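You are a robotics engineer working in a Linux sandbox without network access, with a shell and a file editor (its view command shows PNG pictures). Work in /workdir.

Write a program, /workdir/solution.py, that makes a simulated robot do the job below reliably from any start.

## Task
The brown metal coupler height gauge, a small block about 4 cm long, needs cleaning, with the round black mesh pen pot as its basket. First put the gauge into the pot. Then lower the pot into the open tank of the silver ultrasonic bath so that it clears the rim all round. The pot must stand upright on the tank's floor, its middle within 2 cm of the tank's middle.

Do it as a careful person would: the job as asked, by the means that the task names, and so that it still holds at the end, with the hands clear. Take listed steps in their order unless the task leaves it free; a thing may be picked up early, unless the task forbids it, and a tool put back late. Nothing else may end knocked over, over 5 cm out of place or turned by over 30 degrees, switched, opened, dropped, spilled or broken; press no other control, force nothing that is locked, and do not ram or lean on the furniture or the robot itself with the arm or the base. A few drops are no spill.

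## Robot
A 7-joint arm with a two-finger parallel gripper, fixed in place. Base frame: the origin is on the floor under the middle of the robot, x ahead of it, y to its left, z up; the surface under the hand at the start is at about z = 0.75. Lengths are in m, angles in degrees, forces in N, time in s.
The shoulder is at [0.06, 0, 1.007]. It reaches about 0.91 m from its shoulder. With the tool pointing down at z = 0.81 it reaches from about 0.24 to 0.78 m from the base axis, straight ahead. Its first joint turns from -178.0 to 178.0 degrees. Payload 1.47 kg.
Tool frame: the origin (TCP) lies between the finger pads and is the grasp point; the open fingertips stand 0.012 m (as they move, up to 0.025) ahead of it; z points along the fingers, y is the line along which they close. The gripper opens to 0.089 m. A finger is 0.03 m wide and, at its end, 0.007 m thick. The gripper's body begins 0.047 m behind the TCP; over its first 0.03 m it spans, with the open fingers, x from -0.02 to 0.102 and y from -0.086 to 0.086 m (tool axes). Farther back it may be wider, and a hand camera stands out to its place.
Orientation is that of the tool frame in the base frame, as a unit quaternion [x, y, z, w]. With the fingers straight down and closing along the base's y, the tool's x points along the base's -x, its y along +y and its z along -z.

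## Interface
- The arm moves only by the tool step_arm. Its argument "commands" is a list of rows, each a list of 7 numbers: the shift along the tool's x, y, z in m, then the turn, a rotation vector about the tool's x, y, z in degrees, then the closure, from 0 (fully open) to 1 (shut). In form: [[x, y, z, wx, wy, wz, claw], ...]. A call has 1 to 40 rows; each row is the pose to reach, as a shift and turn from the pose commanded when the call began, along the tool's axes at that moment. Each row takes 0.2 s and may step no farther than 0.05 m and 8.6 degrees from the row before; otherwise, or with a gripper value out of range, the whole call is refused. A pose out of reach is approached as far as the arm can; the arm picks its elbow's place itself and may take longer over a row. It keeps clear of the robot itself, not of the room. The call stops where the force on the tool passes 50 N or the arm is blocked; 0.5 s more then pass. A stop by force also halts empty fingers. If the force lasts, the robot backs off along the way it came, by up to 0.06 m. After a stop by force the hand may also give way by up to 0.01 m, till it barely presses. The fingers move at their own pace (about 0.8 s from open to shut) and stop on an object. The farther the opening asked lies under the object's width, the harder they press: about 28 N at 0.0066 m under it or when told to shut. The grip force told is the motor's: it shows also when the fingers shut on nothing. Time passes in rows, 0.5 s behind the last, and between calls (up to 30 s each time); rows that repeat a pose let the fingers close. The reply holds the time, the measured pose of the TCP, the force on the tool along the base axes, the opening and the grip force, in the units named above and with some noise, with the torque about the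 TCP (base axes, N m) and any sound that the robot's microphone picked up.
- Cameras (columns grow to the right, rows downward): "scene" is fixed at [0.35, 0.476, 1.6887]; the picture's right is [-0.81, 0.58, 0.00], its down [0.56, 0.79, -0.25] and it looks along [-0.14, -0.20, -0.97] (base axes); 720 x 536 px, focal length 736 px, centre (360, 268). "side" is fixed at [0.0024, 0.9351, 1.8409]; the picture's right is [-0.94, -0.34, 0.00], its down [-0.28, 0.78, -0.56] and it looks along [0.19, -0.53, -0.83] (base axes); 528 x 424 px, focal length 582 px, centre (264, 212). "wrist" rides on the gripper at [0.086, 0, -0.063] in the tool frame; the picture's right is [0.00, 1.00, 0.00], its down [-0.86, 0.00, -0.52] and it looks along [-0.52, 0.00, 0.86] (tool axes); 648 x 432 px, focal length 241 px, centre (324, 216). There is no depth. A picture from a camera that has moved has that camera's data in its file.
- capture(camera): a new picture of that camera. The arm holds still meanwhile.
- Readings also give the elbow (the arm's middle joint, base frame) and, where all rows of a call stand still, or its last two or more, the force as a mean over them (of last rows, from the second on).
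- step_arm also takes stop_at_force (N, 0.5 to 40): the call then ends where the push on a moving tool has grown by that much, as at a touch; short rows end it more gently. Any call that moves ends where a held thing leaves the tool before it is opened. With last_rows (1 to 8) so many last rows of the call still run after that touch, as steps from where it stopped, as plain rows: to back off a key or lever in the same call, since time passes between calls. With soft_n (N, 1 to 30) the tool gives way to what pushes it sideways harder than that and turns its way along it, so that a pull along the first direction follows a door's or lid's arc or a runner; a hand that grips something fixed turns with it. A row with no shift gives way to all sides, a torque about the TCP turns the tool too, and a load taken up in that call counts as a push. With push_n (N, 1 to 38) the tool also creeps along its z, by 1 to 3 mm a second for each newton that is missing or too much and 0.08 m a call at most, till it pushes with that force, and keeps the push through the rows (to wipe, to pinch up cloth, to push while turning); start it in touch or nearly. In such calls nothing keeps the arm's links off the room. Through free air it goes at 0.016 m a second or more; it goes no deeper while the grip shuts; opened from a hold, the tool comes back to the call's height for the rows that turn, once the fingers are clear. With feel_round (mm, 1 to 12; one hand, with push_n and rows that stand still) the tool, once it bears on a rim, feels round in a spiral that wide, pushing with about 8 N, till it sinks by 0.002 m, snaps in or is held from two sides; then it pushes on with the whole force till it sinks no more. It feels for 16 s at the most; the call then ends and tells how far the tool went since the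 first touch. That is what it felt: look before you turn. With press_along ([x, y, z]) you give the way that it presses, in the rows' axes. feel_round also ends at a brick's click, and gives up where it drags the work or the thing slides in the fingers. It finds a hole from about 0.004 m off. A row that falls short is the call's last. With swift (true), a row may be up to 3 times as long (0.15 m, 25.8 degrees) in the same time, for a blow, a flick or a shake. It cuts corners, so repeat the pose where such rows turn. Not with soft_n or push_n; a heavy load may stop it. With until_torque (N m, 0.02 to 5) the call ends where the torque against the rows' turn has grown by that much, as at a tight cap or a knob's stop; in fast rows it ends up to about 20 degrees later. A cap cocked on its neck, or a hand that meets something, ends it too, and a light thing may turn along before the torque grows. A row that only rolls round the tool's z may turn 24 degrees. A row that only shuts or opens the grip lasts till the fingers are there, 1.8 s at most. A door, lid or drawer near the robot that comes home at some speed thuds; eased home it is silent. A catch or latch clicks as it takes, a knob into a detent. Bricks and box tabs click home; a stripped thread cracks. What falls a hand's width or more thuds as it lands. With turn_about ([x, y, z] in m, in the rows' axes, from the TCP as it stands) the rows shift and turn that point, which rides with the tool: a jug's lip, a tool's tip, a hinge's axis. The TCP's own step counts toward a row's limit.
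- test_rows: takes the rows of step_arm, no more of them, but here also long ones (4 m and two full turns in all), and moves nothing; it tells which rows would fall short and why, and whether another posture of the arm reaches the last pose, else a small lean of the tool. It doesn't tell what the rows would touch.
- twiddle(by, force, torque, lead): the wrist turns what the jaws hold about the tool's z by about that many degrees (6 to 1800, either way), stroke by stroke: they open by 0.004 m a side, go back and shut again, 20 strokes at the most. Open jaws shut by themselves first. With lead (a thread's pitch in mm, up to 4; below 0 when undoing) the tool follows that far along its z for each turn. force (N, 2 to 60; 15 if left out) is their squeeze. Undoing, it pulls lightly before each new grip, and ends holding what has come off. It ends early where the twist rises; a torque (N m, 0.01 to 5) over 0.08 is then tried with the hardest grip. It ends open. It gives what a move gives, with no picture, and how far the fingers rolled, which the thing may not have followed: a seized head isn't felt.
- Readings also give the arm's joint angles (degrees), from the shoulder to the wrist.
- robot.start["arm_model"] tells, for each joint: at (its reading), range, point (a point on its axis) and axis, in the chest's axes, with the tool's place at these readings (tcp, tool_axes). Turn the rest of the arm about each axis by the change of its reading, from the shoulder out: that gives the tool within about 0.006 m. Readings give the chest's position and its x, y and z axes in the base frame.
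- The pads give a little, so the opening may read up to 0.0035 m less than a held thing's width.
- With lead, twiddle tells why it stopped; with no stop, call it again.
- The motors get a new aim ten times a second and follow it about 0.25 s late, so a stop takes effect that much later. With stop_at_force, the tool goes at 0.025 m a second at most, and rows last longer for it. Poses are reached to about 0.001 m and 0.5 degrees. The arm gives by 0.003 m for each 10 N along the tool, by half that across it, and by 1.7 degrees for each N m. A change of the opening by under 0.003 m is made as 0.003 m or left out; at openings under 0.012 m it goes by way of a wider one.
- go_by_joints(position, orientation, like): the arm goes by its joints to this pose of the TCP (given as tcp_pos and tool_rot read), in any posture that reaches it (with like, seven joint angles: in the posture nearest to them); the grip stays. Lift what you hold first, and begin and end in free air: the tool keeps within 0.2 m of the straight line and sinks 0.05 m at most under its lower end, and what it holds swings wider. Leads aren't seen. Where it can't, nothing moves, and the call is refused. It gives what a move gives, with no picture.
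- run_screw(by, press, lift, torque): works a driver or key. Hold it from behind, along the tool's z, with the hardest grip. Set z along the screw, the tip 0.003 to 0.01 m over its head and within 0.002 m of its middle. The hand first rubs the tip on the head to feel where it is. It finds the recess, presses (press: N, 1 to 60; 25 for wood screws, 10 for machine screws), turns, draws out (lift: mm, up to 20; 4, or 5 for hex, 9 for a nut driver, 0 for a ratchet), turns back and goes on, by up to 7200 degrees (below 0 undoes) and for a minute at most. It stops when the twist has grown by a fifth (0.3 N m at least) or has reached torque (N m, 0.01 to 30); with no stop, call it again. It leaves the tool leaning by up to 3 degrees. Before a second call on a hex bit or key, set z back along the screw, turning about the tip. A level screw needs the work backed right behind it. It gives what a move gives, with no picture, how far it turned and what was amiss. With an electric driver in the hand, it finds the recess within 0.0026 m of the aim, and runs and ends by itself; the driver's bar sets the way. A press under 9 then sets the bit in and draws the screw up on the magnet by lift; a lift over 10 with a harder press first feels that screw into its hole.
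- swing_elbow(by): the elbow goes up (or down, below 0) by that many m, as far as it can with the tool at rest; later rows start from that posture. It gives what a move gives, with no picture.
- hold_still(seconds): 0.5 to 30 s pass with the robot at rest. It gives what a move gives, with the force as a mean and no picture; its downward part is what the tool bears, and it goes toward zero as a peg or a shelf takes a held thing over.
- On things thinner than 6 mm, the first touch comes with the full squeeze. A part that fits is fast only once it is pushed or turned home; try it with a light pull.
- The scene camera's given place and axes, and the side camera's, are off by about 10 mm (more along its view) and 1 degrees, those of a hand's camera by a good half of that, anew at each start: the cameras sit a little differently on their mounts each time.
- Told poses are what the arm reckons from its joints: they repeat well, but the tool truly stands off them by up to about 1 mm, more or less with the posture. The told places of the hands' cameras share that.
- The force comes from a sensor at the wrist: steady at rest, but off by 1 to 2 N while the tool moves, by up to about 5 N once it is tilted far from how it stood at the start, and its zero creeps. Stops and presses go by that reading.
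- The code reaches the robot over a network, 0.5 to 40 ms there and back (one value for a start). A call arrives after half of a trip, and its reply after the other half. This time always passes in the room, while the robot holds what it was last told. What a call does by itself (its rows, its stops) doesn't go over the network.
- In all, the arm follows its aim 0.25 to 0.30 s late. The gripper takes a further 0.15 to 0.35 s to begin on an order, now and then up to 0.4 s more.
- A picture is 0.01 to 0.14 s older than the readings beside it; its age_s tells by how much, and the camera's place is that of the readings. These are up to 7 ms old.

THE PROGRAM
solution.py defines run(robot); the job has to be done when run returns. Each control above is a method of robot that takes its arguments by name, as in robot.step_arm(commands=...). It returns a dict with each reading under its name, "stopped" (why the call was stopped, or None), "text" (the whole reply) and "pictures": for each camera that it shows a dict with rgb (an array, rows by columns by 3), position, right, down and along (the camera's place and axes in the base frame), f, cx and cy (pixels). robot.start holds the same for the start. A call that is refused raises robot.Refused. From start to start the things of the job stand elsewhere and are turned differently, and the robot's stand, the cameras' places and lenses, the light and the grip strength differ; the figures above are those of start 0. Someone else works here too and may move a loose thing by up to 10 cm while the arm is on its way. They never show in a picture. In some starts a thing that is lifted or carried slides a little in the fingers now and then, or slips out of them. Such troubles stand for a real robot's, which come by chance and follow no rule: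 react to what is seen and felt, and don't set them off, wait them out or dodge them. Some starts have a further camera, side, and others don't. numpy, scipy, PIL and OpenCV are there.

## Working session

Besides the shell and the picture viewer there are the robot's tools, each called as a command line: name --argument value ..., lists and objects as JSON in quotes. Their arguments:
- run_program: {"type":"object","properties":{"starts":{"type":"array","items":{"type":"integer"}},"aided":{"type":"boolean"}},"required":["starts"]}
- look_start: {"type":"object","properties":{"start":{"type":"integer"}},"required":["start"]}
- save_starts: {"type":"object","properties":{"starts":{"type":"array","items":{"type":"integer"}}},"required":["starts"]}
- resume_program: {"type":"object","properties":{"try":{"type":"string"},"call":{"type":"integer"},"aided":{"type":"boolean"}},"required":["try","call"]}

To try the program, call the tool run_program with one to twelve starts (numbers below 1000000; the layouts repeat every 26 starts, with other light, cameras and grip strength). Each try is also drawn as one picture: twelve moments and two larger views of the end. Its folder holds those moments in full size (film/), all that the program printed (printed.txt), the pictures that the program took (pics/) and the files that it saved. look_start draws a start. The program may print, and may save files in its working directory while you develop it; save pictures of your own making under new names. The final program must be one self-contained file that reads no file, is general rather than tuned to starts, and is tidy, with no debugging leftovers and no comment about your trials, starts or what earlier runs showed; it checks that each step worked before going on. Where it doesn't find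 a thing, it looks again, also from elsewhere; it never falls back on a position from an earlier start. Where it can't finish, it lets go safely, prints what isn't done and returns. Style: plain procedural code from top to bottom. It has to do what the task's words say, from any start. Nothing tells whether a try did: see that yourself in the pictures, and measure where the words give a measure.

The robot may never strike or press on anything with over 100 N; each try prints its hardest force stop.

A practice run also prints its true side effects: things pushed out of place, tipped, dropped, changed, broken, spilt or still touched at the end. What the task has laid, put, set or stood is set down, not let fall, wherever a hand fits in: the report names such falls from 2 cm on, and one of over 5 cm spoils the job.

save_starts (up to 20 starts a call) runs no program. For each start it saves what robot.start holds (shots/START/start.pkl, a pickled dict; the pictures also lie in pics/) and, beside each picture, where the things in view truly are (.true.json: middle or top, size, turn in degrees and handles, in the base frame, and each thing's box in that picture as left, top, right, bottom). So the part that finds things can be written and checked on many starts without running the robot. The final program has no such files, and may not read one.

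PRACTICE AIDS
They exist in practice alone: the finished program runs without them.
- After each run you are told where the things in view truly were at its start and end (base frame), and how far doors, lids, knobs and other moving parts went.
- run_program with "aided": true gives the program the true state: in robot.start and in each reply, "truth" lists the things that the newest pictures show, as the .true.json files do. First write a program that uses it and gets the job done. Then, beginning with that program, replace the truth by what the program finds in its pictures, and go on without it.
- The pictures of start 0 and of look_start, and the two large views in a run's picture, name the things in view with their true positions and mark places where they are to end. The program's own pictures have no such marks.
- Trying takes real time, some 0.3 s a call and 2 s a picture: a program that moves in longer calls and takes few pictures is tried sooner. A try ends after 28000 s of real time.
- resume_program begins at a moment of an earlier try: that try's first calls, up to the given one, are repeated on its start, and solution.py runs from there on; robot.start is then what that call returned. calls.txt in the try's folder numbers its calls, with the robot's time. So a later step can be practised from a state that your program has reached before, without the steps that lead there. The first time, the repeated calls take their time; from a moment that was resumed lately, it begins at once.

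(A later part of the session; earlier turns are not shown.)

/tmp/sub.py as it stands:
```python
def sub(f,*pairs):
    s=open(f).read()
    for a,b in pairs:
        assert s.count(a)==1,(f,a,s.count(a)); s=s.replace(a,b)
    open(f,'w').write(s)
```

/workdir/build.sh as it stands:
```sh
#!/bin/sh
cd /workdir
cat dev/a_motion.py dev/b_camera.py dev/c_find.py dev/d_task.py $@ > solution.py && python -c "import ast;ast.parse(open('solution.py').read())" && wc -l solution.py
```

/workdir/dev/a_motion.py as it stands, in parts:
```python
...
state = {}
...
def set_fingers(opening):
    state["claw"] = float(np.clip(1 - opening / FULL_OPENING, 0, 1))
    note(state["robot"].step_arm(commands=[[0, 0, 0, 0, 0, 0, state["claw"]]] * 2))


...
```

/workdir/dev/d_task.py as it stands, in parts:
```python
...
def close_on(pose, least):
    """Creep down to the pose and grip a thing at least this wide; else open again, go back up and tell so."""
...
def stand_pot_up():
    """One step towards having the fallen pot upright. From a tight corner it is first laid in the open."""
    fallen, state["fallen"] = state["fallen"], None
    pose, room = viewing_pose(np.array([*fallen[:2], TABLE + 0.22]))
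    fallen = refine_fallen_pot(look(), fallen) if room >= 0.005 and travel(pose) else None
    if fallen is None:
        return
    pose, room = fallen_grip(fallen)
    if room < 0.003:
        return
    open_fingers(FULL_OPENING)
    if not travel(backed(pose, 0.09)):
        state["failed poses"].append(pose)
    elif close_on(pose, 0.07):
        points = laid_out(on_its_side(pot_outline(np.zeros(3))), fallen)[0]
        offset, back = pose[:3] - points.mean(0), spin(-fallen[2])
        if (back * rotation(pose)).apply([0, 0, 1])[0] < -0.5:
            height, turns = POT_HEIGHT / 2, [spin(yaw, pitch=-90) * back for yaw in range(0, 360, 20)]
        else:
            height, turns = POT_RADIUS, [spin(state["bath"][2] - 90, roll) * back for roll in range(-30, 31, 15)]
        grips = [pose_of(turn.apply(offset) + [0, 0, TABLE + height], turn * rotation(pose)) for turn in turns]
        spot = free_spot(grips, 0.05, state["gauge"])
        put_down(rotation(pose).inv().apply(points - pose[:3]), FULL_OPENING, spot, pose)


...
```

View /workdir/m.png

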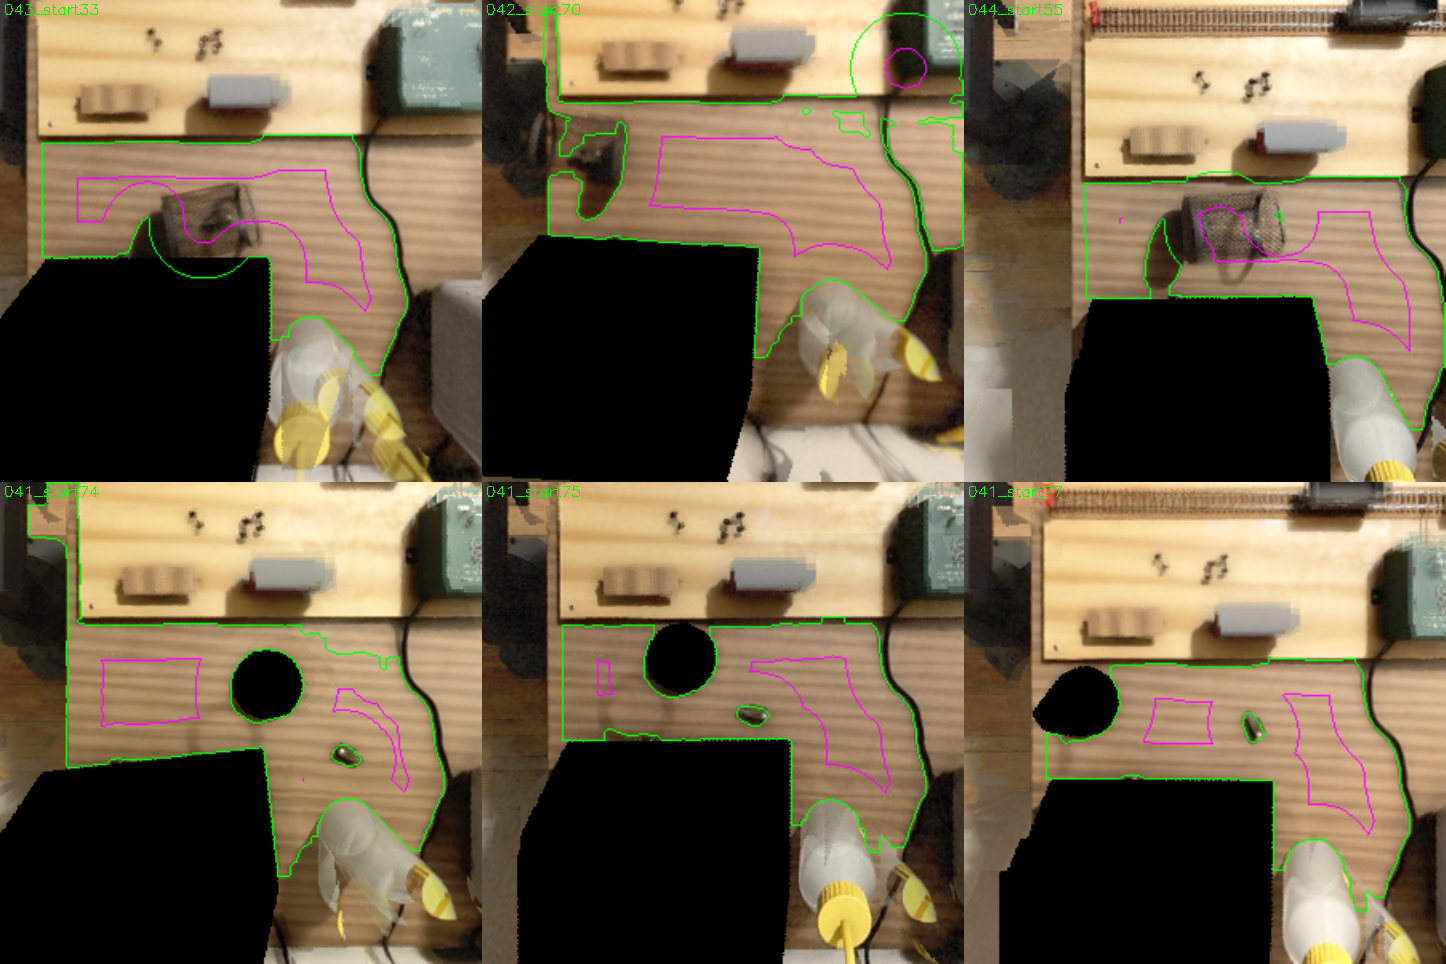

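```bash
cd /workdir; for r in runs/03[1-9]* runs/04*; do if grep -q "fallen_grip" $r/trace.txt 2>/dev/null; then echo "== $r"; grep -E "fallen_grip|free_spot|STOP|grip True|set_down|truth g|find_pot \[|find_fallen_pot \[" $r/trace.txt | awk '/fallen_grip/{n=12} n>0{print substr($0,1,190); n--}' | cut -c1-170 | head -40; fi; done 2>&1 | head -190
```

```text
== runs/038_start70
  fallen_grip ([0.215, 0.424, 0.793, -95.751, -0.365, 44.168],0.019) | t801 [0.152, 0.443, 0.888, -164.933, 14.424, 3.994] 0.0334 F 0.1 j [74, 9, -20, 83] 
    grip True | t820 [0.215, 0.424, 0.793, -95.943, -0.049, 43.906] 0.079 F 11.9 j [175, -111, 18, -58] 
  free_spot [0.223, 0.463, 0.836, -104.333, -11.388, -44.568] | t820 [0.215, 0.424, 0.793, -95.943, -0.049, 43.906] 0.079 F 11.9 j [175, -111, 18, -58] 
   STOP stopped in row 16: the force on the tool changed by as much as was asked; the commanded pose now lie [0.223, 0.463, 0.838, -104.567, -11.492, -44.608] [-0.3, -0.2
    set_down True | t834 [0.224, 0.463, 0.906, -104.119, -11.06, -44.601] 0.0889 F 0.0 j [86, -28, 12, -15] 
  find_pot [0.22, 0.458, 0.75] | t860 [0.27, 0.44, 1.099, -169.445, 0.0, 0.0] 0.0334 F 0.1 j [53, 12, 0, 54] 
      truth g [0.219, 0.431, 0.772] -6.0 90 p [0.222, 0.46, 0.799] 0
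  find_pot [0.221, 0.46, 0.75] | t869 [0.155, 0.441, 0.946, -164.933, 14.327, 3.865] 0.0334 F 0.1 j [58, 24, -14, 76] 
  find_pot [0.221, 0.459, 0.75] | t894 [0.269, 0.44, 1.101, -169.673, -0.342, -0.031] 0.0334 F 0.0 j [76, -12, 1, 54] 
  find_pot [0.221, 0.459, 0.75] | t924 [0.27, 0.511, 1.1, -166.333, -0.073, -0.355] 0.0334 F 0.1 j [67, 1, 0, 54] 
  find_pot [0.221, 0.46, 0.75] | t952 [0.271, 0.32, 1.1, -177.365, -0.011, 0.458] 0.0334 F 0.1 j [53, 3, 1, 53] 
  find_pot [0.22, 0.461, 0.75] | t982 [0.13, 0.47, 1.1, -152.344, -0.306, -0.193] 0.0334 F 0.0 j [84, -3, 0, 54] 
== runs/039_start70
  fallen_grip ([0.218, 0.335, 0.794, -98.0, 2.088, 14.854],0.025) | t510 [0.157, 0.338, 0.887, -164.818, 14.193, 3.978] 0.0346 F 0.0 j [95, -15, -28, 85] 
    grip True | t527 [0.218, 0.335, 0.794, -98.183, 2.278, 14.752] 0.0783 F 11.4 j [135, -79, -26, -2] 
  free_spot [0.233, 0.461, 0.794, -93.0, 0.785, 14.979] | t527 [0.218, 0.335, 0.794, -98.183, 2.278, 14.752] 0.0783 F 11.4 j [135, -79, -26, -2] 
   STOP stopped in row 4: the held thing left the tool; the commanded pose is now the measured one [0.219, 0.335, 0.859, -98.183, 1.953, 14.776] [0.2, 0.3, 0.1]
    set_down False | t528 [0.219, 0.335, 0.859, -98.183, 1.953, 14.776] 0.0745 F 0.0 j [115, -58, -36, 6] stopped in row 4: the held thing left th
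      truth g [0.219, 0.352, 0.76] -91.0 179 p [0.22, 0.352, 0.789] 91
  find_fallen_pot [0.22, 0.355, 80.0] | t594 [0.269, 0.511, 1.1, -166.446, -0.214, -0.141] 0.0338 F 0.0 j [83, -19, 6, 51] 
      truth g [0.219, 0.352, 0.76] -91.0 179 p [0.22, 0.352, 0.789] 91
  fallen_grip ([0.216, 0.334, 0.794, -100.0, 2.605, 14.772],0.023) | t607 [0.156, 0.337, 0.886, -164.933, 14.68, 3.796] 0.0338 F 0.1 j [89, -8, -25, 83] 
    grip True | t625 [0.216, 0.334, 0.794, -100.063, 2.518, 14.704] 0.0771 F 10.8 j [126, -67, -13, -9] 
  free_spot [0.209, 0.329, 0.794, -93.25, 0.85, 14.976] | t625 [0.216, 0.334, 0.794, -100.063, 2.518, 14.704] 0.0771 F 10.8 j [126, -67, -13, -9] 
   STOP stopped in row 2: the force on the tool changed by as much as was asked; the commanded pose now lies [0.209, 0.328, 0.796, -93.189, 0.829, 15.182] [0.0, 0.3, -1.0
    set_down True | t637 [0.209, 0.329, 0.894, -93.268, 0.988, 14.684] 0.0889 F 0.2 j [106, -46, -29, -2] 
      truth g [0.209, 0.345, 0.76] -83.0 179 p [0.21, 0.346, 0.789] 91
      truth g [0.209, 0.345, 0.76] -83.0 179 p [0.21, 0.346, 0.789] 91
      truth g [0.209, 0.345, 0.76] -83.0 179 p [0.21, 0.346, 0.789] 91
  find_fallen_pot [0.209, 0.351, 88.0] | t776 [0.13, 0.47, 1.1, -152.233, 0.084, 0.139] 0.0338 F 0.0 j [69, 13, 0, 54] 
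      truth g [0.209, 0.345, 0.76] -83.0 179 p [0.21, 0.346, 0.789] 91
  fallen_grip ([0.208, 0.33, 0.794, -92.0, 0.523, 14.991],0.028) | t789 [0.15, 0.317, 0.887, -150.078, 12.928, 7.261] 0.0338 F 0.1 j [69, 11, -10, 57] 
    grip True | t806 [0.208, 0.33, 0.794, -92.288, 0.703, 14.859] 0.0775 F 11.5 j [106, -41, 11, -34] 
  free_spot [0.248, 0.601, 0.794, -91.014, 15.426, 14.382] | t806 [0.208, 0.33, 0.794, -92.288, 0.703, 14.859] 0.0775 F 11.5 j [106, -41, 11, -34] 
   STOP stopped in row 5: the held thing left the tool; the commanded pose is now the measured one [0.208, 0.33, 0.87, -92.288, 0.952, 15.095] [0.2, 0.1, -0.5]
    set_down False | t808 [0.208, 0.33, 0.87, -92.288, 0.952, 15.095] 0.0741 F 0.0 j [91, -30, -11, -17] stopped in row 5: the held thing left th
  find_fallen_pot [0.114, 0.753, 10.0] | t835 [0.27, 0.439, 1.099, -169.331, 0.114, 0.011] 0.0338 F 0.2 j [73, -9, 0, 54] 
      truth g [0.213, 0.358, 0.76] -82.0 176 p [0.212, 0.351, 0.789] 90
  fallen_grip ([0.114, 0.752, 0.794, -170.0, -2.2, 12.474],0.020) | t848 [0.057, 0.721, 0.887, -150.442, 12.919, 7.329] 0.0338 F 0.0 j [94, 1, -16, 70] 
   STOP stopped in row 22: the force on the tool changed by as much as was asked; the commanded pose now lie [0.114, 0.75, 0.808, -169.956, -2.145, 12.606] [-0.8, -1.3, 0
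      truth g [0.213, 0.358, 0.76] -82.0 176 p [0.212, 0.351, 0.789] 90
      truth g [0.213, 0.358, 0.76] -82.0 176 p [0.212, 0.351, 0.789] 90
      truth g [0.213, 0.358, 0.76] -82.0 176 p [0.212, 0.351, 0.789] 90
  find_fallen_pot [0.211, 0.358, -92.0] | t1006 [0.13, 0.47, 1.099, -152.094, -0.056, -0.25] 0.0338 F 0.0 j [64, 18, 0, 54] 
      truth g [0.213, 0.358, 0.76] -82.0 176 p [0.212, 0.351, 0.789] 90
  fallen_grip ([0.21, 0.337, 0.794, -92.0, 0.523, 14.991],0.028) | t1018 [0.154, 0.324, 0.887, -150.078, 12.978, 7.512] 0.0338 F 0.0 j [64, 15, -7, 54] 
    grip True | t1034 [0.211, 0.338, 0.794, -92.125, 0.768, 15.1] 0.0783 F 11.2 j [101, -34, 19, -40] 
  free_spot [0.248, 0.601, 0.794, -91.014, 15.426, 14.382] | t1034 [0.211, 0.338, 0.794, -92.125, 0.768, 15.1] 0.0783 F 11.2 j [101, -34, 19, -40] 
   STOP stopped in row 3: the force on the tool changed by as much as was asked; the commanded pose now lies [0.248, 0.602, 0.794, -91.237, 15.731, 14.426] [0.1, -0.2, -0
    set_down True | t1050 [0.248, 0.601, 0.894, -91.237, 15.811, 14.505] 0.0889 F 0.0 j [91, -18, -8, -7] 
  find_fallen_pot [0.259, 0.611, -94.0] | t1075 [0.27, 0.441, 1.1, -169.559, 0.021, -0.228] 0.0338 F 0.0 j [53, 12, -1, 54] 
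      truth g [0.259, 0.622, 0.76] -85.0 176 p [0.26, 0.614, 0.789] 90
  fallen_grip ([0.256, 0.574, 0.793, -88.729, 13.389, 43.486],0.014) | t1088 [0.194, 0.594, 0.886, -165.047, 14.415, 4.094] 0.0338 F 0.1 j [70, 14, -25, 82] 
== runs/040_start70
  fallen_grip ([0.218, 0.331, 0.794, -100.0, 2.605, 14.772],0.022) | t633 [0.157, 0.337, 0.887, -165.162, 14.368, 3.61] 0.0346 F 0.0 j [90, -10, -25, 84] 
    grip True | t650 [0.218, 0.33, 0.794, -99.901, 2.41, 14.637] 0.0783 F 11.2 j [128, -72, -21, -4] 
  free_spot [0.233, 0.533, 0.794, -93.25, 0.85, 14.976] | t650 [0.218, 0.33, 0.794, -99.901, 2.41, 14.637] 0.0783 F 11.2 j [128, -72, -21, -4] 
   STOP stopped in row 4: the held thing left the tool; the commanded pose is now the measured one [0.218, 0.33, 0.859, -99.901, 2.599, 14.943] [0.0, 0.4, 0.0]
    set_down False | t651 [0.218, 0.33, 0.859, -99.901, 2.599, 14.943] 0.0745 F 0.0 j [110, -53, -34, 6] stopped in row 4: the held thing left th
      truth g [0.22, 0.348, 0.76] -90.0 179 p [0.22, 0.347, 0.789] 91
  find_fallen_pot [0.221, 0.35, 80.0] | t720 [0.27, 0.509, 1.1, -166.446, 0.341, 0.041] 0.0338 F 0.1 j [81, -16, 4, 51] 
      truth g [0.22, 0.348, 0.76] -90.0 179 p [0.22, 0.347, 0.789] 91
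  fallen_grip ([0.217, 0.325, 0.794, -100.0, 2.605, 14.772],0.021) | t734 [0.156, 0.333, 0.887, -164.933, 14.086, 3.95] 0.0338 F 0.0 j [89, -9, -25, 83] 
    grip True | t752 [0.216, 0.326, 0.794, -100.063, 2.694, 14.85] 0.0771 F 11.2 j [123, -67, -20, -4] 
  free_spot [0.233, 0.533, 0.794, -93.25, 0.85, 14.976] | t752 [0.216, 0.326, 0.794, -100.063, 2.694, 14.85] 0.0771 F 11.2 j [123, -67, -20, -4] 
   STOP stopped in row 5: the held thing left the tool; the commanded pose is now the measured one [0.216, 0.326, 0.871, -100.063, 2.694, 14.85] [0.2, -0.3, 0.1]
    set_down False | t753 [0.216, 0.326, 0.871, -100.063, 2.694, 14.85] 0.0718 F 0.0 j [106, -49, -33, 6] stopped in row 5: the held thing left th
      truth g [0.223, 0.352, 0.76] -90.0 176 p [0.222, 0.348, 0.789] 90
  find_fallen_pot [0.222, 0.35, 82.0] | t820 [0.27, 0.51, 1.1, -166.333, 0.1, 0.127] 0.0338 F 0.0 j [65, 3, -1, 54] 
      truth g [0.223, 0.352, 0.76] -90.0 176 p [0.222, 0.348, 0.789] 90
  fallen_grip ([0.219, 0.327, 0.794, -98.0, 2.088, 14.854],0.021) | t832 [0.157, 0.332, 0.888, -164.933, 14.342, 3.751] 0.0338 F 0.1 j [69, 12, -14, 74] 
    grip True | t849 [0.218, 0.328, 0.794, -98.096, 2.178, 14.67] 0.0783 F 11.7 j [105, -42, 6, -26] 
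  free_spot [0.233, 0.545, 0.794, -93.0, 0.785, 14.979] | t849 [0.218, 0.328, 0.794, -98.096, 2.178, 14.67] 0.0783 F 11.7 j [105, -42, 6, -26] 
   STOP stopped in row 25: the force on the tool changed by as much as was asked; the commanded pose now lie [0.233, 0.544, 0.804, -92.778, 0.854, 15.094] [0.1, -0.3, -0.
   STOP stopped in row 3: the force on the tool changed by as much as was asked; the commanded pose now lies [0.233, 0.545, 0.802, -92.862, 0.952, 15.342] [0.0, -0.1, -1.
    set_down True | t864 [0.233, 0.545, 0.893, -92.862, 0.948, 15.182] 0.0889 F 0.1 j [99, -30, 20, -30] 
  find_fallen_pot [0.231, 0.564, -92.0] | t889 [0.27, 0.439, 1.1, -169.902, -0.01, 0.114] 0.0338 F 0.1 j [53, 12, 0, 55] 
      truth g [0.232, 0.568, 0.76] -84.0 176 p [0.233, 0.567, 0.789] 90
  fallen_grip ([0.23, 0.53, 0.793, -90.249, 4.98, 43.888],0.009) | t902 [0.165, 0.546, 0.887, -164.589, 14.325, 3.793] 0.0338 F 0.1 j [69, 16, -25, 84] 
  find_fallen_pot [0.232, 0.565, -94.0] | t941 [0.27, 0.441, 1.1, -169.559, 0.021, -0.228] 0.0334 F 0.0 j [53, 12, -1, 55] 
      truth g [0.232, 0.568, 0.76] -84.0 176 p [0.233, 0.567, 0.789] 90
  fallen_grip ([0.229, 0.531, 0.793, -92.249, 6.509, 43.687],0.015) | t954 [0.167, 0.548, 0.887, -165.162, 14.21, 3.937] 0.0334 F 0.1 j [69, 16, -25, 84] 
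    grip True | t974 [0.229, 0.531, 0.793, -92.274, 6.684, 43.736] 0.0775 F 11.3 j [109, -35, 135, -134] 
  free_spot [0.233, 0.511, 0.836, -75.667, 11.388, -44.568] | t974 [0.229, 0.531, 0.793, -92.274, 6.684, 43.736] 0.0775 F 11.3 j [109, -35, 135, -134] 
   STOP stopped in row 5: the held thing left the tool; the commanded pose is now the measured one [0.229, 0.53, 0.868, -92.185, 6.645, 43.561] [0.2, -0.5, -0.7]
    set_down False | t976 [0.229, 0.53, 0.868, -92.185, 6.645, 43.561] 0.0733 F 0.1 j [107, -31, 117, -121] stopped in row 5: the held thing left th
  find_fallen_pot [0.237, 0.568, -94.0] | t1004 [0.27, 0.441, 1.1, -169.559, -0.031, 0.342] 0.0338 F 0.1 j [53, 12, 0, 54] 
      truth g [0.237, 0.589, 0.76] -92.0 176 p [0.238, 0.571, 0.789] 90
  fallen_grip ([0.237, 0.571, 0.794, -94.0, 0.0, 0.0],0.022) | t1018 [0.173, 0.55, 0.887, -164.933, 14.372, 3.524] 0.0338 F 0.1 j [69, 15, -25, 84] 
    grip True | t1036 [0.237, 0.571, 0.794, -93.888, -0.095, -0.402] 0.079 F 11.3 j [55, 22, -17, -3] 
  free_spot [0.234, 0.484, 0.794, -93.0, 0.0, 0.0] | t1036 [0.237, 0.571, 0.794, -93.888, -0.095, -0.402] 0.079 F 11.3 j [55, 22, -17, -3] 
   STOP stopped in row 3: the force on the tool changed by as much as was asked; the commanded pose now lies [0.235, 0.485, 0.795, -93.403, -0.56, 0.26] [0.2, -0.5, -0.4]
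    set_down True | t1049 [0.234, 0.484, 0.893, -93.403, -0.481, 0.176] 0.0889 F 0.0 j [45, 27, -7, -11] 
  find_fallen_pot [0.233, 0.485, -94.0] | t1072 [0.269, 0.44, 1.1, -169.331, -0.135, 0.217] 0.0338 F 0.0 j [48, 16, 0, 54] 
== runs/041_start79
  fallen_grip ([0.266, 0.644, 0.794, -86.0, 0.0, 0.0],0.030) | t173 [0.202, 0.622, 0.886, -165.292, 14.134, 3.562] 0.0341 F 0.3 j [71, 14, -25, 80] 
    grip True | t191 [0.266, 0.644, 0.794, -86.028, 0.156, 0.168] 0.0784 F 9.4 j [57, 25, -23, -11] 
  free_spot [0.328, 0.7, 0.793, -270.0, 30.0, 0.0] | t191 [0.266, 0.644, 0.794, -86.028, 0.156, 0.168] 0.0784 F 9.4 j [57, 25, -23, -11] 
   STOP stopped in row 22: the force on the tool changed by as much as was asked; the commanded pose now lie [0.328, 0.7, 0.814, -270.252, 30.177, 0.754] [0.3, 0.2, -0.1]
   STOP stopped in row 3: the force on the tool changed by as much as was asked; the commanded pose now lies [0.328, 0.701, 0.814, -270.168, 29.921, 0.53] [-0.1, 0.4, -1.
    set_down True | t210 [0.329, 0.7, 0.893, -270.336, 30.669, 1.55] 0.0888 F 0.0 j [84, -17, -15, 172] 
  find_fallen_pot [0.341, 0.697, -94.0] | t241 [0.27, 0.44, 1.1, -169.445, 0.228, 0.021] 0.0335 F 0.2 j [66, -1, 0, 54] 
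      truth g [0.345, 0.732, 0.763] -172.0 120 p [0.341, 0.701, 0.789] 90
  fallen_grip ([0.338, 0.68, 0.794, -91.159, 21.854, 13.855],0.020) | t254 [0.277, 0.68, 0.887, -165.162, 14.549, 3.981] 0.0335 F 0.2 j [78, -4, -11, 66] 
    grip True | t271 [0.339, 0.68, 0.794, -91.164, 21.882, 13.998] 0.0784 F 9.3 j [70, 0, -29, 3] 
  free_spot [0.27, 0.643, 0.794, -89.165, 6.188, 15.03] | t271 [0.339, 0.68, 0.794, -91.164, 21.882, 13.998] 0.0784 F 9.3 j [70, 0, -29, 3] 
   STOP stopped in row 3: the force on the tool changed by as much as was asked; the commanded pose now lies [0.269, 0.643, 0.795, -89.182, 6.072, 15.004] [-0.2, 0.5, -0.
    set_down True | t284 [0.269, 0.644, 0.893, -89.182, 6.07, 15.164] 0.0888 F 0.1 j [60, 15, -14, -10] 
  find_fallen_pot [0.274, 0.661, -90.0] | t307 [0.269, 0.441, 1.1, -169.559, -0.114, -0.01] 0.0341 F 0.1 j [54, 10, 0, 54] 
      truth g [0.266, 0.696, 0.764] -167.0 125 p [0.273, 0.665, 0.789] 90
  fallen_grip ([0.273, 0.629, 0.793, -266.01, 11.427, 34.264],0.012) | t320 [0.21, 0.643, 0.887, -165.047, 14.655, 4.009] 0.0341 F 0.1 j [72, 13, -26, 79] 
    grip True | t339 [0.274, 0.629, 0.794, -266.079, 11.274, 34.263] 0.0796 F 9.5 j [71, 1, 5, 152] 
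  free_spot [0.267, 0.664, 0.835, -187.0, 55.583, -6.825] | t339 [0.274, 0.629, 0.794, -266.079, 11.274, 34.263] 0.0796 F 9.5 j [71, 1, 5, 152] 
   STOP stopped in row 17: the force on the tool changed by as much as was asked; the commanded pose now lie [0.267, 0.665, 0.836, -186.885, 55.663, -6.576] [0.0, 0.5, 0.
    set_down True | t354 [0.266, 0.664, 0.906, -186.885, 55.663, -6.576] 0.0888 F 0.1 j [100, -22, -39, 107] 
  find_pot [0.272, 0.662, 0.75] | t383 [0.27, 0.44, 1.1, -169.331, -0.217, -0.135] 0.0345 F 0.1 j [82, -18, 1, 53] 
      truth g [0.287, 0.648, 0.76] -122.0 0 p [0.271, 0.664, 0.799] 0
  find_pot [0.272, 0.664, 0.75] | t392 [0.208, 0.645, 0.945, -165.047, 14.701, 3.668] 0.0341 F 0.0 j [92, -16, -5, 67] 
      truth g [0.287, 0.648, 0.76] -122.0 0 p [0.271, 0.664, 0.799] 0
      find_pot [0.27, 0.663, 0.75] | t405 [0.272, 0.664, 0.894, -0.115, 0.114, -0.115] 0.0888 F 0.0 j [66, 14, -12, -103] 
      grip True | t412 [0.271, 0.664, 0.828, -0.115, 0.115, -0.0] 0.08 F 9.3 j [67, 11, -10, -103] 
   STOP stopped in row 5: the held thing left the tool; the commanded pose is now the measured one [0.271, 0.664, 0.899, -0.115, 0.115, -0.0] [-0.5, -0.1, -0.1]
== runs/042_start70
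  fallen_grip ([0.221, 0.352, 0.794, -98.0, -1.392, -9.903],0.024) | t590 [0.157, 0.338, 0.886, -165.162, 14.481, 3.624] 0.0346 F 0.0 j [88, -8, -24, 83] 
    grip True | t608 [0.221, 0.352, 0.794, -98.061, -1.355, -9.992] 0.0783 F 11.2 j [98, -31, 4, -18] 
  free_spot [0.233, 0.579, 0.794, -94.07, 14.344, -10.815] | t608 [0.221, 0.352, 0.794, -98.061, -1.355, -9.992] 0.0783 F 11.2 j [98, -31, 4, -18] 
   STOP stopped in row 3: the force on the tool changed by as much as was asked; the commanded pose now lies [0.233, 0.579, 0.794, -94.103, 14.361, -10.529] [-0.6, 0.2, 0
    set_down True | t623 [0.233, 0.579, 0.893, -94.103, 14.339, -11.015] 0.0889 F 0.1 j [97, -25, -1, -10] 
  find_fallen_pot [0.246, 0.576, -94.0] | t648 [0.27, 0.441, 1.1, -169.331, 0.217, 0.135] 0.0334 F 0.0 j [53, 12, 0, 54] 
      truth g [0.244, 0.579, 0.76] -86.0 179 p [0.247, 0.578, 0.789] 91
  fallen_grip ([0.243, 0.54, 0.793, -90.493, 9.95, 43.551],0.015) | t661 [0.181, 0.558, 0.888, -165.177, 14.016, 3.561] 0.0334 F 0.1 j [69, 15, -24, 83] 
    grip True | t682 [0.243, 0.54, 0.794, -90.438, 10.226, 43.771] 0.0794 F 11.4 j [107, -50, -44, 40] 
  free_spot [0.232, 0.534, 0.836, -51.333, 28.74, -35.917] | t682 [0.243, 0.54, 0.794, -90.438, 10.226, 43.771] 0.0794 F 11.4 j [107, -50, -44, 40] 
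   STOP stopped in row 16: the force on the tool changed by as much as was asked; the commanded pose now lie [0.233, 0.534, 0.838, -50.959, 28.852, -35.79] [-0.2, 0.1, -1
    set_down True | t698 [0.232, 0.534, 0.906, -50.959, 28.852, -35.79] 0.0889 F 0.0 j [78, 15, -40, -39] 
  find_pot [0.235, 0.529, 0.75] | t720 [0.27, 0.44, 1.1, -169.673, -0.228, -0.021] 0.0346 F 0.0 j [55, 10, 0, 54] 
      truth g [0.253, 0.505, 0.772] 34.0 90 p [0.237, 0.53, 0.799] 0
  find_pot [0.236, 0.529, 0.75] | t729 [0.171, 0.511, 0.943, -165.047, 14.798, 3.796] 0.0346 F 0.0 j [64, 20, -21, 80] 
  find_pot [0.236, 0.529, 0.75] | t755 [0.27, 0.44, 1.1, -169.559, 0.218, 0.135] 0.0346 F 0.1 j [60, 5, 0, 54] 
  find_pot [0.236, 0.529, 0.75] | t784 [0.27, 0.509, 1.1, -166.446, -0.1, -0.127] 0.0346 F 0.1 j [76, -11, 3, 52] 
  find_pot [0.234, 0.53, 0.75] | t816 [0.27, 0.319, 1.1, -177.365, 0.232, -0.109] 0.0346 F 0.0 j [49, 7, 2, 52] 
  find_pot [0.234, 0.529, 0.75] | t846 [0.129, 0.47, 1.1, -152.344, -0.195, -0.166] 0.0346 F 0.0 j [82, -1, 0, 54] 
== runs/043_start33
  fallen_grip ([0.284, 0.502, 0.793, -92.842, 21.756, -42.84],0.009) | t146 [0.225, 0.445, 0.887, -164.933, 14.439, 3.88] 0.0344 F 0.0 j [83, -9, -19, 73] 
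    grip True | t165 [0.284, 0.503, 0.793, -92.924, 21.618, -42.449] 0.08 F 11.9 j [81, -4, -25, -5] 
  free_spot [0.257, 0.601, 0.836, -101.667, 9.302, 45.05] | t165 [0.284, 0.503, 0.793, -92.924, 21.618, -42.449] 0.08 F 11.9 j [81, -4, -25, -5] 
   STOP stopped in row 5: the held thing left the tool; the commanded pose is now the measured one [0.284, 0.502, 0.863, -92.924, 21.53, -42.526] [-0.2, 0.0, -0.3]
    set_down False | t166 [0.284, 0.502, 0.863, -92.924, 21.53, -42.526] 0.0752 F 0.0 j [81, -4, -26, -8] stopped in row 5: the held thing left th
  find_fallen_pot [0.308, 0.474, -78.0] | t192 [0.27, 0.44, 1.1, -169.559, 0.104, 0.125] 0.034 F 0.1 j [70, -5, 0, 54] 
      truth g [0.305, 0.491, 0.76] -78.0 3 p [0.308, 0.476, 0.789] 91
  fallen_grip ([0.298, 0.512, 0.793, -86.075, 29.588, -29.567],0.005) | t205 [0.243, 0.455, 0.887, -164.933, 14.455, 3.766] 0.034 F 0.0 j [71, 1, -20, 71] 
    grip True | t225 [0.299, 0.512, 0.793, -86.271, 29.471, -29.54] 0.0785 F 9.4 j [73, 8, -40, 2] 
  free_spot [0.257, 0.613, 0.835, -106.0, 15.436, 53.831] | t225 [0.299, 0.512, 0.793, -86.271, 29.471, -29.54] 0.0785 F 9.4 j [73, 8, -40, 2] 
   STOP stopped in row 14: the force on the tool changed by as much as was asked; the commanded pose now lie [0.257, 0.613, 0.848, -105.845, 15.433, 53.981] [0.0, 0.3, 0.
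   STOP stopped in row 2: the force on the tool changed by as much as was asked; the commanded pose now lies [0.257, 0.613, 0.848, -105.766, 15.333, 54.117] [-0.1, 0.4, 0
    set_down True | t241 [0.257, 0.613, 0.905, -105.766, 15.333, 54.117] 0.0887 F 0.1 j [80, -13, -16, 15] 
      truth g [0.256, 0.662, 0.766] 109.0 167 p [0.261, 0.672, 0.807] 13
      truth g [0.256, 0.662, 0.766] 109.0 167 p [0.261, 0.672, 0.807] 13
  find_pot [0.261, 0.674, 0.75] | t343 [0.27, 0.32, 1.1, -177.25, 0.12, -0.226] 0.034 F 0.1 j [49, 7, 2, 52] 
      truth g [0.256, 0.662, 0.766] 109.0 167 p [0.261, 0.672, 0.807] 13
  find_pot [0.26, 0.674, 0.75] | t380 [0.27, 0.44, 1.1, -169.092, 0.0, 0.0] 0.034 F 0.1 j [54, 11, 0, 54] 
      truth g [0.256, 0.662, 0.766] 109.0 167 p [0.261, 0.672, 0.807] 13
== runs/044_start55
  fallen_grip ([0.311, 0.542, 0.794, -86.0, 6.318, 0.442],0.017) | t203 [0.248, 0.521, 0.887, -165.162, 14.466, 3.738] 0.034 F 0.1 j [71, 3, -19, 72] 
    grip True | t221 [0.311, 0.543, 0.795, -85.86, 5.991, 0.379] 0.0788 F 9.4 j [61, 7, -13, -18] 
  free_spot [0.294, 0.544, 0.794, -269.5, -6.333, -0.055] | t221 [0.311, 0.543, 0.795, -85.86, 5.991, 0.379] 0.0788 F 9.4 j [61, 7, -13, -18] 
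   STOP stopped in row 3: the force on the tool changed by as much as was asked; the commanded pose now lies [0.294, 0.544, 0.794, -269.838, -6.162, -0.171] [-0.8, -0.2, 
    set_down True | t241 [0.295, 0.544, 0.893, -269.838, -6.162, -0.171] 0.0884 F 0.0 j [77, -16, 15, 146] 
  find_fallen_pot [0.293, 0.545, -92.0] | t271 [0.27, 0.44, 1.1, -169.092, 0.103, 0.125] 0.0344 F 0.1 j [63, 1, 0, 54] 
      truth g [0.286, 0.571, 0.764] -169.0 126 p [0.294, 0.546, 0.789] 91
  fallen_grip ([0.292, 0.51, 0.793, -93.751, -1.907, 44.128],0.019) | t284 [0.228, 0.527, 0.886, -165.162, 14.481, 3.624] 0.0344 F 0.1 j [76, 1, -19, 74] 
    grip True | t304 [0.292, 0.51, 0.792, -93.667, -1.836, 43.818] 0.0788 F 9.1 j [90, -28, 112, -121] 
  free_spot [0.292, 0.546, 0.836, -44.333, 32.903, -32.146] | t304 [0.292, 0.51, 0.792, -93.667, -1.836, 43.818] 0.0788 F 9.1 j [90, -28, 112, -121] 
   STOP stopped in row 15: the force on the tool changed by as much as was asked; the commanded pose now lie [0.292, 0.546, 0.846, -44.388, 32.75, -32.168] [0.2, -2.3, -1
   STOP stopped in row 3: the force on the tool changed by as much as was asked; the commanded pose now lies [0.292, 0.546, 0.844, -44.388, 32.798, -32.063] [0.1, -2.3, -
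    set_down True | t320 [0.292, 0.546, 0.906, -44.158, 32.892, -32.268] 0.0888 F 0.0 j [103, -42, -7, -65] 
  find_pot [0.336, 0.506, 0.75] | t346 [0.27, 0.44, 1.1, -169.331, 0.467, -0.071] 0.034 F 0.1 j [53, 12, -1, 54] 
      truth g [0.315, 0.507, 0.76] -111.0 0 p [0.336, 0.504, 0.799] 0
  find_pot [0.338, 0.507, 0.75] | t355 [0.272, 0.488, 0.945, -165.177, 14.242, 3.59] 0.034 F 0.1 j [56, 15, -18, 67] 
      truth g [0.315, 0.507, 0.76] -111.0 0 p [0.336, 0.504, 0.799] 0
      find_pot [0.334, 0.506, 0.75] | t368 [0.339, 0.507, 0.894, 0.344, -0.115, 0.114] 0.0888 F 0.1 j [41, 24, -12, -111] 
      grip True | t376 [0.335, 0.506, 0.828, 0.802, -0.116, 0.228] 0.08 F 9.2 j [43, 21, -14, -110] 
```

```bash
cd /workdir; cat > /tmp/e.py <<'EOF'
exec(open('/tmp/sub.py').read())
sub('dev/d_task.py',("""    elif close_on(pose, 0.07):
        points = laid_out""","""    elif close_on(pose, 0.07):
        set_fingers(state["opening"] - 0.008)  # held by one end, it would swing in a light grip
        points = laid_out"""))
EOF
python /tmp/e.py; ./build.sh dev/trace.py; awk '{print substr($0,1,90)}' runs/044_start55/calls.txt | sed -n '1,3p'; grep -n -E " 2(39|4[0-3])\.[0-9]" runs/044_start55/calls.txt | cut -c1-120;  grep -n -E " 16[5-9]\.[0-9]" runs/043_start33/calls.txt | cut -c1-120
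```

```text
1078 solution.py
1 1.0 s step_arm
2 2.8 s step_arm
3 4.0 s step_arm
110:110 239.1 s step_arm
111:111 240.9 s step_arm
112:112 243.5 s step_arm
78:78 166.4 s step_arm
79:79 168.2 s step_arm
```

resume_program --try "044_start55" --call 111 --aided true

```text
start 55: the program ran to its end; ended at 514 s after 117 calls; force stops 0; side effects: none; picture: runs/045_start55/film.png
truly, at the start (base frame, m): brown height gauge middle [0.318, 0.625, 0.756], turned -78.0 degrees; pen pot middle [0.319, 0.437, 0.799], turned -141.0 degrees; bath top [0.497, 0.515, 0.81], turned -90.0 degrees; flat wagon middle [0.21, 0.47, 0.772], turned -90.0 degrees; ultrasonic bath power button middle [0.407, 0.42, 0.776], slid to -0.0 (shut 0.0, open 0.002); ultrasonic bath timer knob middle [0.401, 0.481, 0.782], turned to 0.0 degrees (shut 0.0, open 270.0); ultrasonic bath middle [0.497, 0.515, 0.84], turned -90.0 degrees; wheelset middle [0.134, 0.515, 0.768], turned -59.0 degrees; goods van middle [0.21, 0.62, 0.787], turned -90.0 degrees; wheelset middle [0.144, 0.574, 0.768], turned -102.0 degrees; wheelset middle [0.136, 0.592, 0.768], turned -86.0 degrees
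truly, at the end (base frame, m): brown height gauge middle [0.509, 0.497, 0.82], turned -133.0 degrees; pen pot middle [0.497, 0.516, 0.859], turned 75.0 degrees; bath top [0.497, 0.515, 0.81], turned -90.0 degrees; ultrasonic bath middle [0.497, 0.515, 0.84], turned -90.0 degrees; ultrasonic bath timer knob middle [0.401, 0.481, 0.782], turned to 0.0 degrees (shut 0.0, open 270.0); ultrasonic bath power button middle [0.407, 0.42, 0.776], slid to -0.0 (shut 0.0, open 0.002); ultrasonic bath plug middle [0.677, 0.64, 0.86], turned -90.0 degrees; wash bottle middle [0.529, 0.705, 0.855], turned 180.0 degrees; ultrasonic bath cord middle [0.639, 0.634, 0.774]; flat wagon middle [0.21, 0.47, 0.772], turned -90.0 degrees; goods van middle [0.21, 0.62, 0.787], turned -90.0 degrees; throttle cord middle [0.475, 0.791, 0.761]
truly, parts that move: ultrasonic bath power button slides from 0 (shut) to 2 (open) mm: -0 at the start, -0 to -0 on the way, -0 at the end; ultrasonic bath timer knob turns from 0 (shut) to 270 (open) degrees: 0 at the start, 0 to 0 on the way, 0 at the end; throttle power key slides from 0 (shut) to 2 (open) mm: -0 at the start, -0 to -0 on the way, -0 at the end; direction slider slides from 0 (shut) to 18 (open) mm: 18 at the start, 18 to 18 on the way, 18 at the end; speed knob turns from 0 (shut) to 270 (open) degrees: 0 at the start, 0 to 0 on the way, 0 at the end; label printer power button slides from 0 (shut) to 2 (open) mm: -0 at the start, -0 to -0 on the way, -0 at the end; open wagon axle turns from 0 (shut) to 360 (open) degrees: -0 at the start, -0 to -0 on the way, -0 at the end
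slip at [0.29, 0.511, 0.9, -91.749, -3.481, 44.089] ['stand_pot_up']
slip at [0.296, 0.533, 0.906, 0.229, 0.23, -0.229] ['lower_pot_into_tank']
Done: the gauge is in the pot, and the pot stands in the middle of the tank.
```

resume_program --try "043_start33" --call 79 --aided true

```text
start 33: the program ran to its end; ended at 566 s after 170 calls; force stops 0; side effects: none; picture: runs/046_start33/film.png
truly, at the start (base frame, m): brown height gauge middle [0.258, 0.547, 0.756], turned -61.0 degrees; pen pot middle [0.291, 0.345, 0.799], turned 153.0 degrees; bath top [0.447, 0.415, 0.81], turned -90.0 degrees; wheelset middle [0.084, 0.415, 0.768], turned -59.0 degrees; flat wagon middle [0.16, 0.37, 0.772], turned -90.0 degrees; wheelset middle [0.094, 0.474, 0.768], turned -102.0 degrees; wheelset middle [0.086, 0.492, 0.768], turned -86.0 degrees; goods van middle [0.16, 0.52, 0.787], turned -90.0 degrees; track rubber middle [-0.13, 0.41, 0.76], turned -75.0 degrees; open wagon middle [0.01, 0.63, 0.785], turned -90.0 degrees
truly, at the end (base frame, m): brown height gauge middle [0.469, 0.407, 0.821], turned -105.0 degrees; pen pot middle [0.446, 0.415, 0.859], turned -76.0 degrees; bath top [0.447, 0.415, 0.81], turned -90.0 degrees; ultrasonic bath middle [0.447, 0.415, 0.84], turned -90.0 degrees; ultrasonic bath plug middle [0.627, 0.54, 0.86], turned -90.0 degrees; wash bottle middle [0.479, 0.605, 0.855], turned 180.0 degrees; ultrasonic bath cord middle [0.589, 0.534, 0.774]; flat wagon middle [0.16, 0.37, 0.772], turned -90.0 degrees; goods van middle [0.16, 0.52, 0.787], turned -90.0 degrees; throttle cord middle [0.424, 0.691, 0.761]
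truly, parts that move: ultrasonic bath timer knob turns from 0 (shut) to 270 (open) degrees: 0 at the start, 0 to 0 on the way, 0 at the end; ultrasonic bath power button slides from 0 (shut) to 2 (open) mm: -0 at the start, -0 to -0 on the way, -0 at the end; throttle power key slides from 0 (shut) to 2 (open) mm: -0 at the start, -0 to -0 on the way, -0 at the end; direction slider slides from 0 (shut) to 18 (open) mm: 18 at the start, 18 to 18 on the way, 18 at the end; speed knob turns from 0 (shut) to 270 (open) degrees: 0 at the start, 0 to 0 on the way, 0 at the end; label printer power button slides from 0 (shut) to 2 (open) mm: -0 at the start, -0 to -0 on the way, -0 at the end; open wagon axle turns from 0 (shut) to 360 (open) degrees: -0 at the start, -0 to -0 on the way, -0 at the end
slip at [0.246, 0.464, 0.887, -94.006, 1.335, 14.917] ['stand_pot_up']
slip at [0.247, 0.431, 0.882, -92.125, 0.2, 15.191] ['stand_pot_up']
slip at [0.258, 0.603, 0.893, 0.115, 0.114, 0.115] ['lower_pot_into_tank']
Done: the gauge is in the pot, and the pot stands in the middle of the tank.
```

```bash
cd /workdir; for r in runs/045* runs/046*; do echo "== $r"; grep -E "fallen_grip|free_spot|STOP|grip True|set_down|truth g|SHORT|holds" $r/trace.txt | cut -c1-175 ; done
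```

```text
== runs/045_start55
      truth g [0.284, 0.57, 0.764] -164.0 126 p [0.29, 0.545, 0.789] 91
  fallen_grip ([0.29, 0.511, 0.793, -91.751, -3.445, 44.035],0.017) | t284 [0.226, 0.527, 0.886, -164.818, 14.321, 3.879] 0.034 F 0.0 j [76, 1, -19, 74] 
    grip True | t304 [0.29, 0.511, 0.793, -91.835, -3.284, 43.91] 0.0784 F 11.9 j [87, -25, 110, -122] 
  free_spot [0.292, 0.546, 0.836, -44.333, 32.903, -32.146] | t306 [0.29, 0.511, 0.793, -91.835, -3.284, 43.91] 0.0784 F 22.1 j [87, -25, 110, -122] 
   STOP stopped in row 7: the held thing left the tool; the commanded pose is now the measured one [0.29, 0.511, 0.9, -91.749, -3.481, 44.089] [0.7, 1.3, 0.6]
    set_down False | t308 [0.29, 0.511, 0.9, -91.749, -3.481, 44.089] 0.0704 F 0.0 j [88, -25, 85, -99] stopped in row 7: the held thing left th
      truth g [0.296, 0.543, 0.763] -156.0 127 p [0.304, 0.521, 0.789] 90
  fallen_grip ([0.306, 0.487, 0.793, -86.0, -3.069, 43.893],0.010) | t349 [0.238, 0.502, 0.887, -164.933, 14.311, 3.979] 0.034 F 0.1 j [59, 16, -24, 76] 
    grip True | t369 [0.307, 0.486, 0.793, -86.243, -3.183, 43.844] 0.0784 F 8.9 j [76, -17, 108, -131] 
  free_spot [0.292, 0.534, 0.836, -40.0, 35.238, -29.568] | t370 [0.307, 0.486, 0.793, -86.243, -3.183, 43.844] 0.0784 F 21.4 j [76, -17, 108, -131] 
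   STOP stopped in row 17: the force on the tool changed by as much as was asked; the commanded pose now lie [0.292, 0.534, 0.836, -39.902, 35.153, -29.796] [0.3, -2.1, -0.7]
    set_down True | t385 [0.292, 0.533, 0.907, -39.902, 35.298, -29.72] 0.0888 F 0.0 j [100, -29, -20, -60] 
      truth g [0.305, 0.511, 0.76] -142.0 0 p [0.294, 0.532, 0.799] 0
pot_holds_gauge True | t419 [0.229, 0.515, 0.944, -164.933, 14.439, 3.88] 0.0344 F 0.0 j [59, 18, -21, 74] 
      truth g [0.305, 0.511, 0.76] -142.0 0 p [0.294, 0.532, 0.799] 0
      grip True | t439 [0.296, 0.533, 0.828, 0.229, 0.23, -0.229] 0.0796 F 11.5 j [44, 26, -18, -103] 
   STOP stopped in row 5: the held thing left the tool; the commanded pose is now the measured one [0.296, 0.533, 0.906, 0.229, 0.23, -0.229] [-0.5, -0.7, -0.6]
      truth g [0.303, 0.513, 0.76] -138.0 0 p [0.292, 0.533, 0.799] 0
pot_holds_gauge True | t473 [0.227, 0.517, 0.945, -165.047, 14.332, 3.852] 0.034 F 0.1 j [54, 24, -22, 74] 
      truth g [0.303, 0.513, 0.76] -138.0 0 p [0.292, 0.533, 0.799] 0
      grip True | t492 [0.293, 0.533, 0.827, -0.115, 0.0, 0.229] 0.0792 F 9.5 j [38, 34, -23, -99] 
      truth g [0.511, 0.504, 0.975] -133.0 5 p [0.497, 0.52, 1.015] 5
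   STOP stopped in row 12: the force on the tool changed by as much as was asked; the commanded pose now lie [0.498, 0.516, 0.893, 0.115, 0.115, 0.0] [-0.5, -0.5, -1.6]
  set_down True | t509 [0.498, 0.516, 0.957, 0.115, 0.115, 0.0] 0.0888 F 0.1 j [36, 31, -23, -122] 
      truth g [0.509, 0.497, 0.82] -133.0 0 p [0.497, 0.516, 0.859] 0
== runs/046_start33
      truth g [0.246, 0.52, 0.763] 164.0 121 p [0.247, 0.485, 0.789] 90
  fallen_grip ([0.245, 0.464, 0.794, -94.0, 1.046, 14.963],0.022) | t209 [0.181, 0.466, 0.887, -164.818, 14.336, 3.765] 0.034 F 0.0 j [63, 17, -22, 80] 
    grip True | t226 [0.245, 0.464, 0.795, -94.006, 1.257, 15.001] 0.0788 F 9.1 j [65, 3, 13, -30] 
  free_spot [0.246, 0.463, 0.794, -90.0, 0.0, 15.0] | t227 [0.245, 0.464, 0.795, -94.006, 1.257, 15.001] 0.0788 F 21.5 j [65, 3, 13, -30] 
   STOP stopped in row 6: the held thing left the tool; the commanded pose is now the measured one [0.246, 0.464, 0.887, -94.006, 1.335, 14.917] [-0.3, 0.3, 0.4]
    set_down False | t229 [0.246, 0.464, 0.887, -94.006, 1.335, 14.917] 0.0705 F 0.0 j [65, 2, 9, -26] stopped in row 6: the held thing left th
      truth g [0.248, 0.489, 0.764] 172.0 124 p [0.25, 0.452, 0.789] 90
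  fallen_grip ([0.247, 0.431, 0.794, -92.0, 0.523, 14.991],0.022) | t266 [0.183, 0.433, 0.886, -165.162, 14.436, 3.966] 0.034 F 0.2 j [84, -5, -21, 79] 
    grip True | t285 [0.246, 0.432, 0.794, -92.125, 0.2, 15.191] 0.0788 F 12.1 j [94, -26, 37, -53] 
  free_spot [0.258, 0.559, 0.794, -90.0, -0.0, 15.0] | t286 [0.246, 0.432, 0.794, -92.125, 0.2, 15.191] 0.0785 F 21.7 j [94, -26, 37, -53] 
   STOP stopped in row 6: the held thing left the tool; the commanded pose is now the measured one [0.247, 0.431, 0.882, -92.125, 0.2, 15.191] [-0.3, -0.3, 0.0]
    set_down False | t288 [0.247, 0.431, 0.882, -92.125, 0.2, 15.191] 0.0699 F 0.0 j [97, -32, 11, -32] stopped in row 6: the held thing left th
      truth g [0.248, 0.476, 0.764] 172.0 125 p [0.25, 0.438, 0.789] 90
  fallen_grip ([0.247, 0.418, 0.794, -96.703, -3.612, 15.484],0.018) | t327 [0.185, 0.421, 0.886, -164.704, 14.459, 3.68] 0.034 F 0.1 j [58, 20, -19, 77] 
    grip True | t344 [0.248, 0.418, 0.795, -96.877, -3.617, 15.689] 0.0785 F 11.3 j [68, -3, 33, -48] 
  free_spot [0.269, 0.583, 0.794, -88.724, 9.444, 15.07] | t345 [0.248, 0.418, 0.795, -96.877, -3.617, 15.689] 0.0785 F 21.5 j [68, -3, 33, -48] 
   STOP stopped in row 3: the force on the tool changed by as much as was asked; the commanded pose now lies [0.27, 0.583, 0.796, -88.606, 9.091, 15.245] [-0.4, -0.1, 0.5]
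    set_down True | t359 [0.27, 0.583, 0.893, -88.606, 9.091, 15.245] 0.0887 F 0.2 j [77, -6, -3, -18] 
      truth g [0.269, 0.64, 0.763] 174.0 125 p [0.27, 0.604, 0.79] 90
  fallen_grip ([0.269, 0.568, 0.793, -267.346, 7.622, 34.117],0.009) | t396 [0.205, 0.585, 0.887, -165.047, 14.205, 3.951] 0.0336 F 0.1 j [94, -16, -9, 70] 
    grip True | t415 [0.268, 0.568, 0.794, -267.62, 7.438, 34.322] 0.0781 F 12.4 j [77, 0, 89, 76] 
  free_spot [0.255, 0.605, 0.835, -191.333, 54.908, -11.005] | t416 [0.269, 0.568, 0.794, -267.45, 7.387, 34.332] 0.0781 F 21.7 j [77, 0, 89, 76] 
   STOP stopped in row 16: the force on the tool changed by as much as was asked; the commanded pose now lie [0.254, 0.605, 0.838, -191.163, 54.515, -11.079] [-0.2, 0.3, 0.7]
    set_down True | t432 [0.254, 0.604, 0.906, -191.163, 54.515, -11.079] 0.0887 F 0.1 j [121, -50, -18, 104] 
      truth g [0.28, 0.593, 0.761] -114.0 125 p [0.26, 0.604, 0.799] 0
pot_holds_gauge True | t472 [0.193, 0.587, 0.945, -164.933, 14.199, 3.964] 0.0336 F 0.1 j [69, 15, -22, 78] 
      truth g [0.28, 0.593, 0.761] -114.0 125 p [0.26, 0.604, 0.799] 0
      grip True | t491 [0.258, 0.603, 0.827, 0.115, 0.114, 0.115] 0.0796 F 12.3 j [46, 36, -30, -92] 
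   STOP stopped in row 4: the held thing left the tool; the commanded pose is now the measured one [0.258, 0.603, 0.893, 0.115, 0.114, 0.115] [-0.4, -0.1, 0.2]
      truth g [0.278, 0.594, 0.761] -110.0 125 p [0.256, 0.603, 0.799] 0
pot_holds_gauge True | t525 [0.19, 0.587, 0.944, -164.933, 14.567, 3.781] 0.034 F 0.1 j [73, 11, -21, 78] 
      truth g [0.278, 0.594, 0.761] -110.0 125 p [0.256, 0.603, 0.799] 0
      grip True | t545 [0.254, 0.602, 0.827, 0.0, 0.344, -0.229] 0.0796 F 12.5 j [48, 34, -27, -93] 
      truth g [0.469, 0.408, 0.981] -107.0 126 p [0.447, 0.416, 1.019] 1
   STOP stopped in row 11: the force on the tool changed by as much as was asked; the commanded pose now lie [0.446, 0.415, 0.89, 0.0, 0.115, -0.115] [-0.5, -0.2, 0.7]
  set_down True | t561 [0.445, 0.416, 0.957, 0.0, 0.115, 0.0] 0.0883 F 0.0 j [18, 35, -14, -124] 
      truth g [0.469, 0.407, 0.821] -105.0 125 p [0.446, 0.415, 0.859] 0
```

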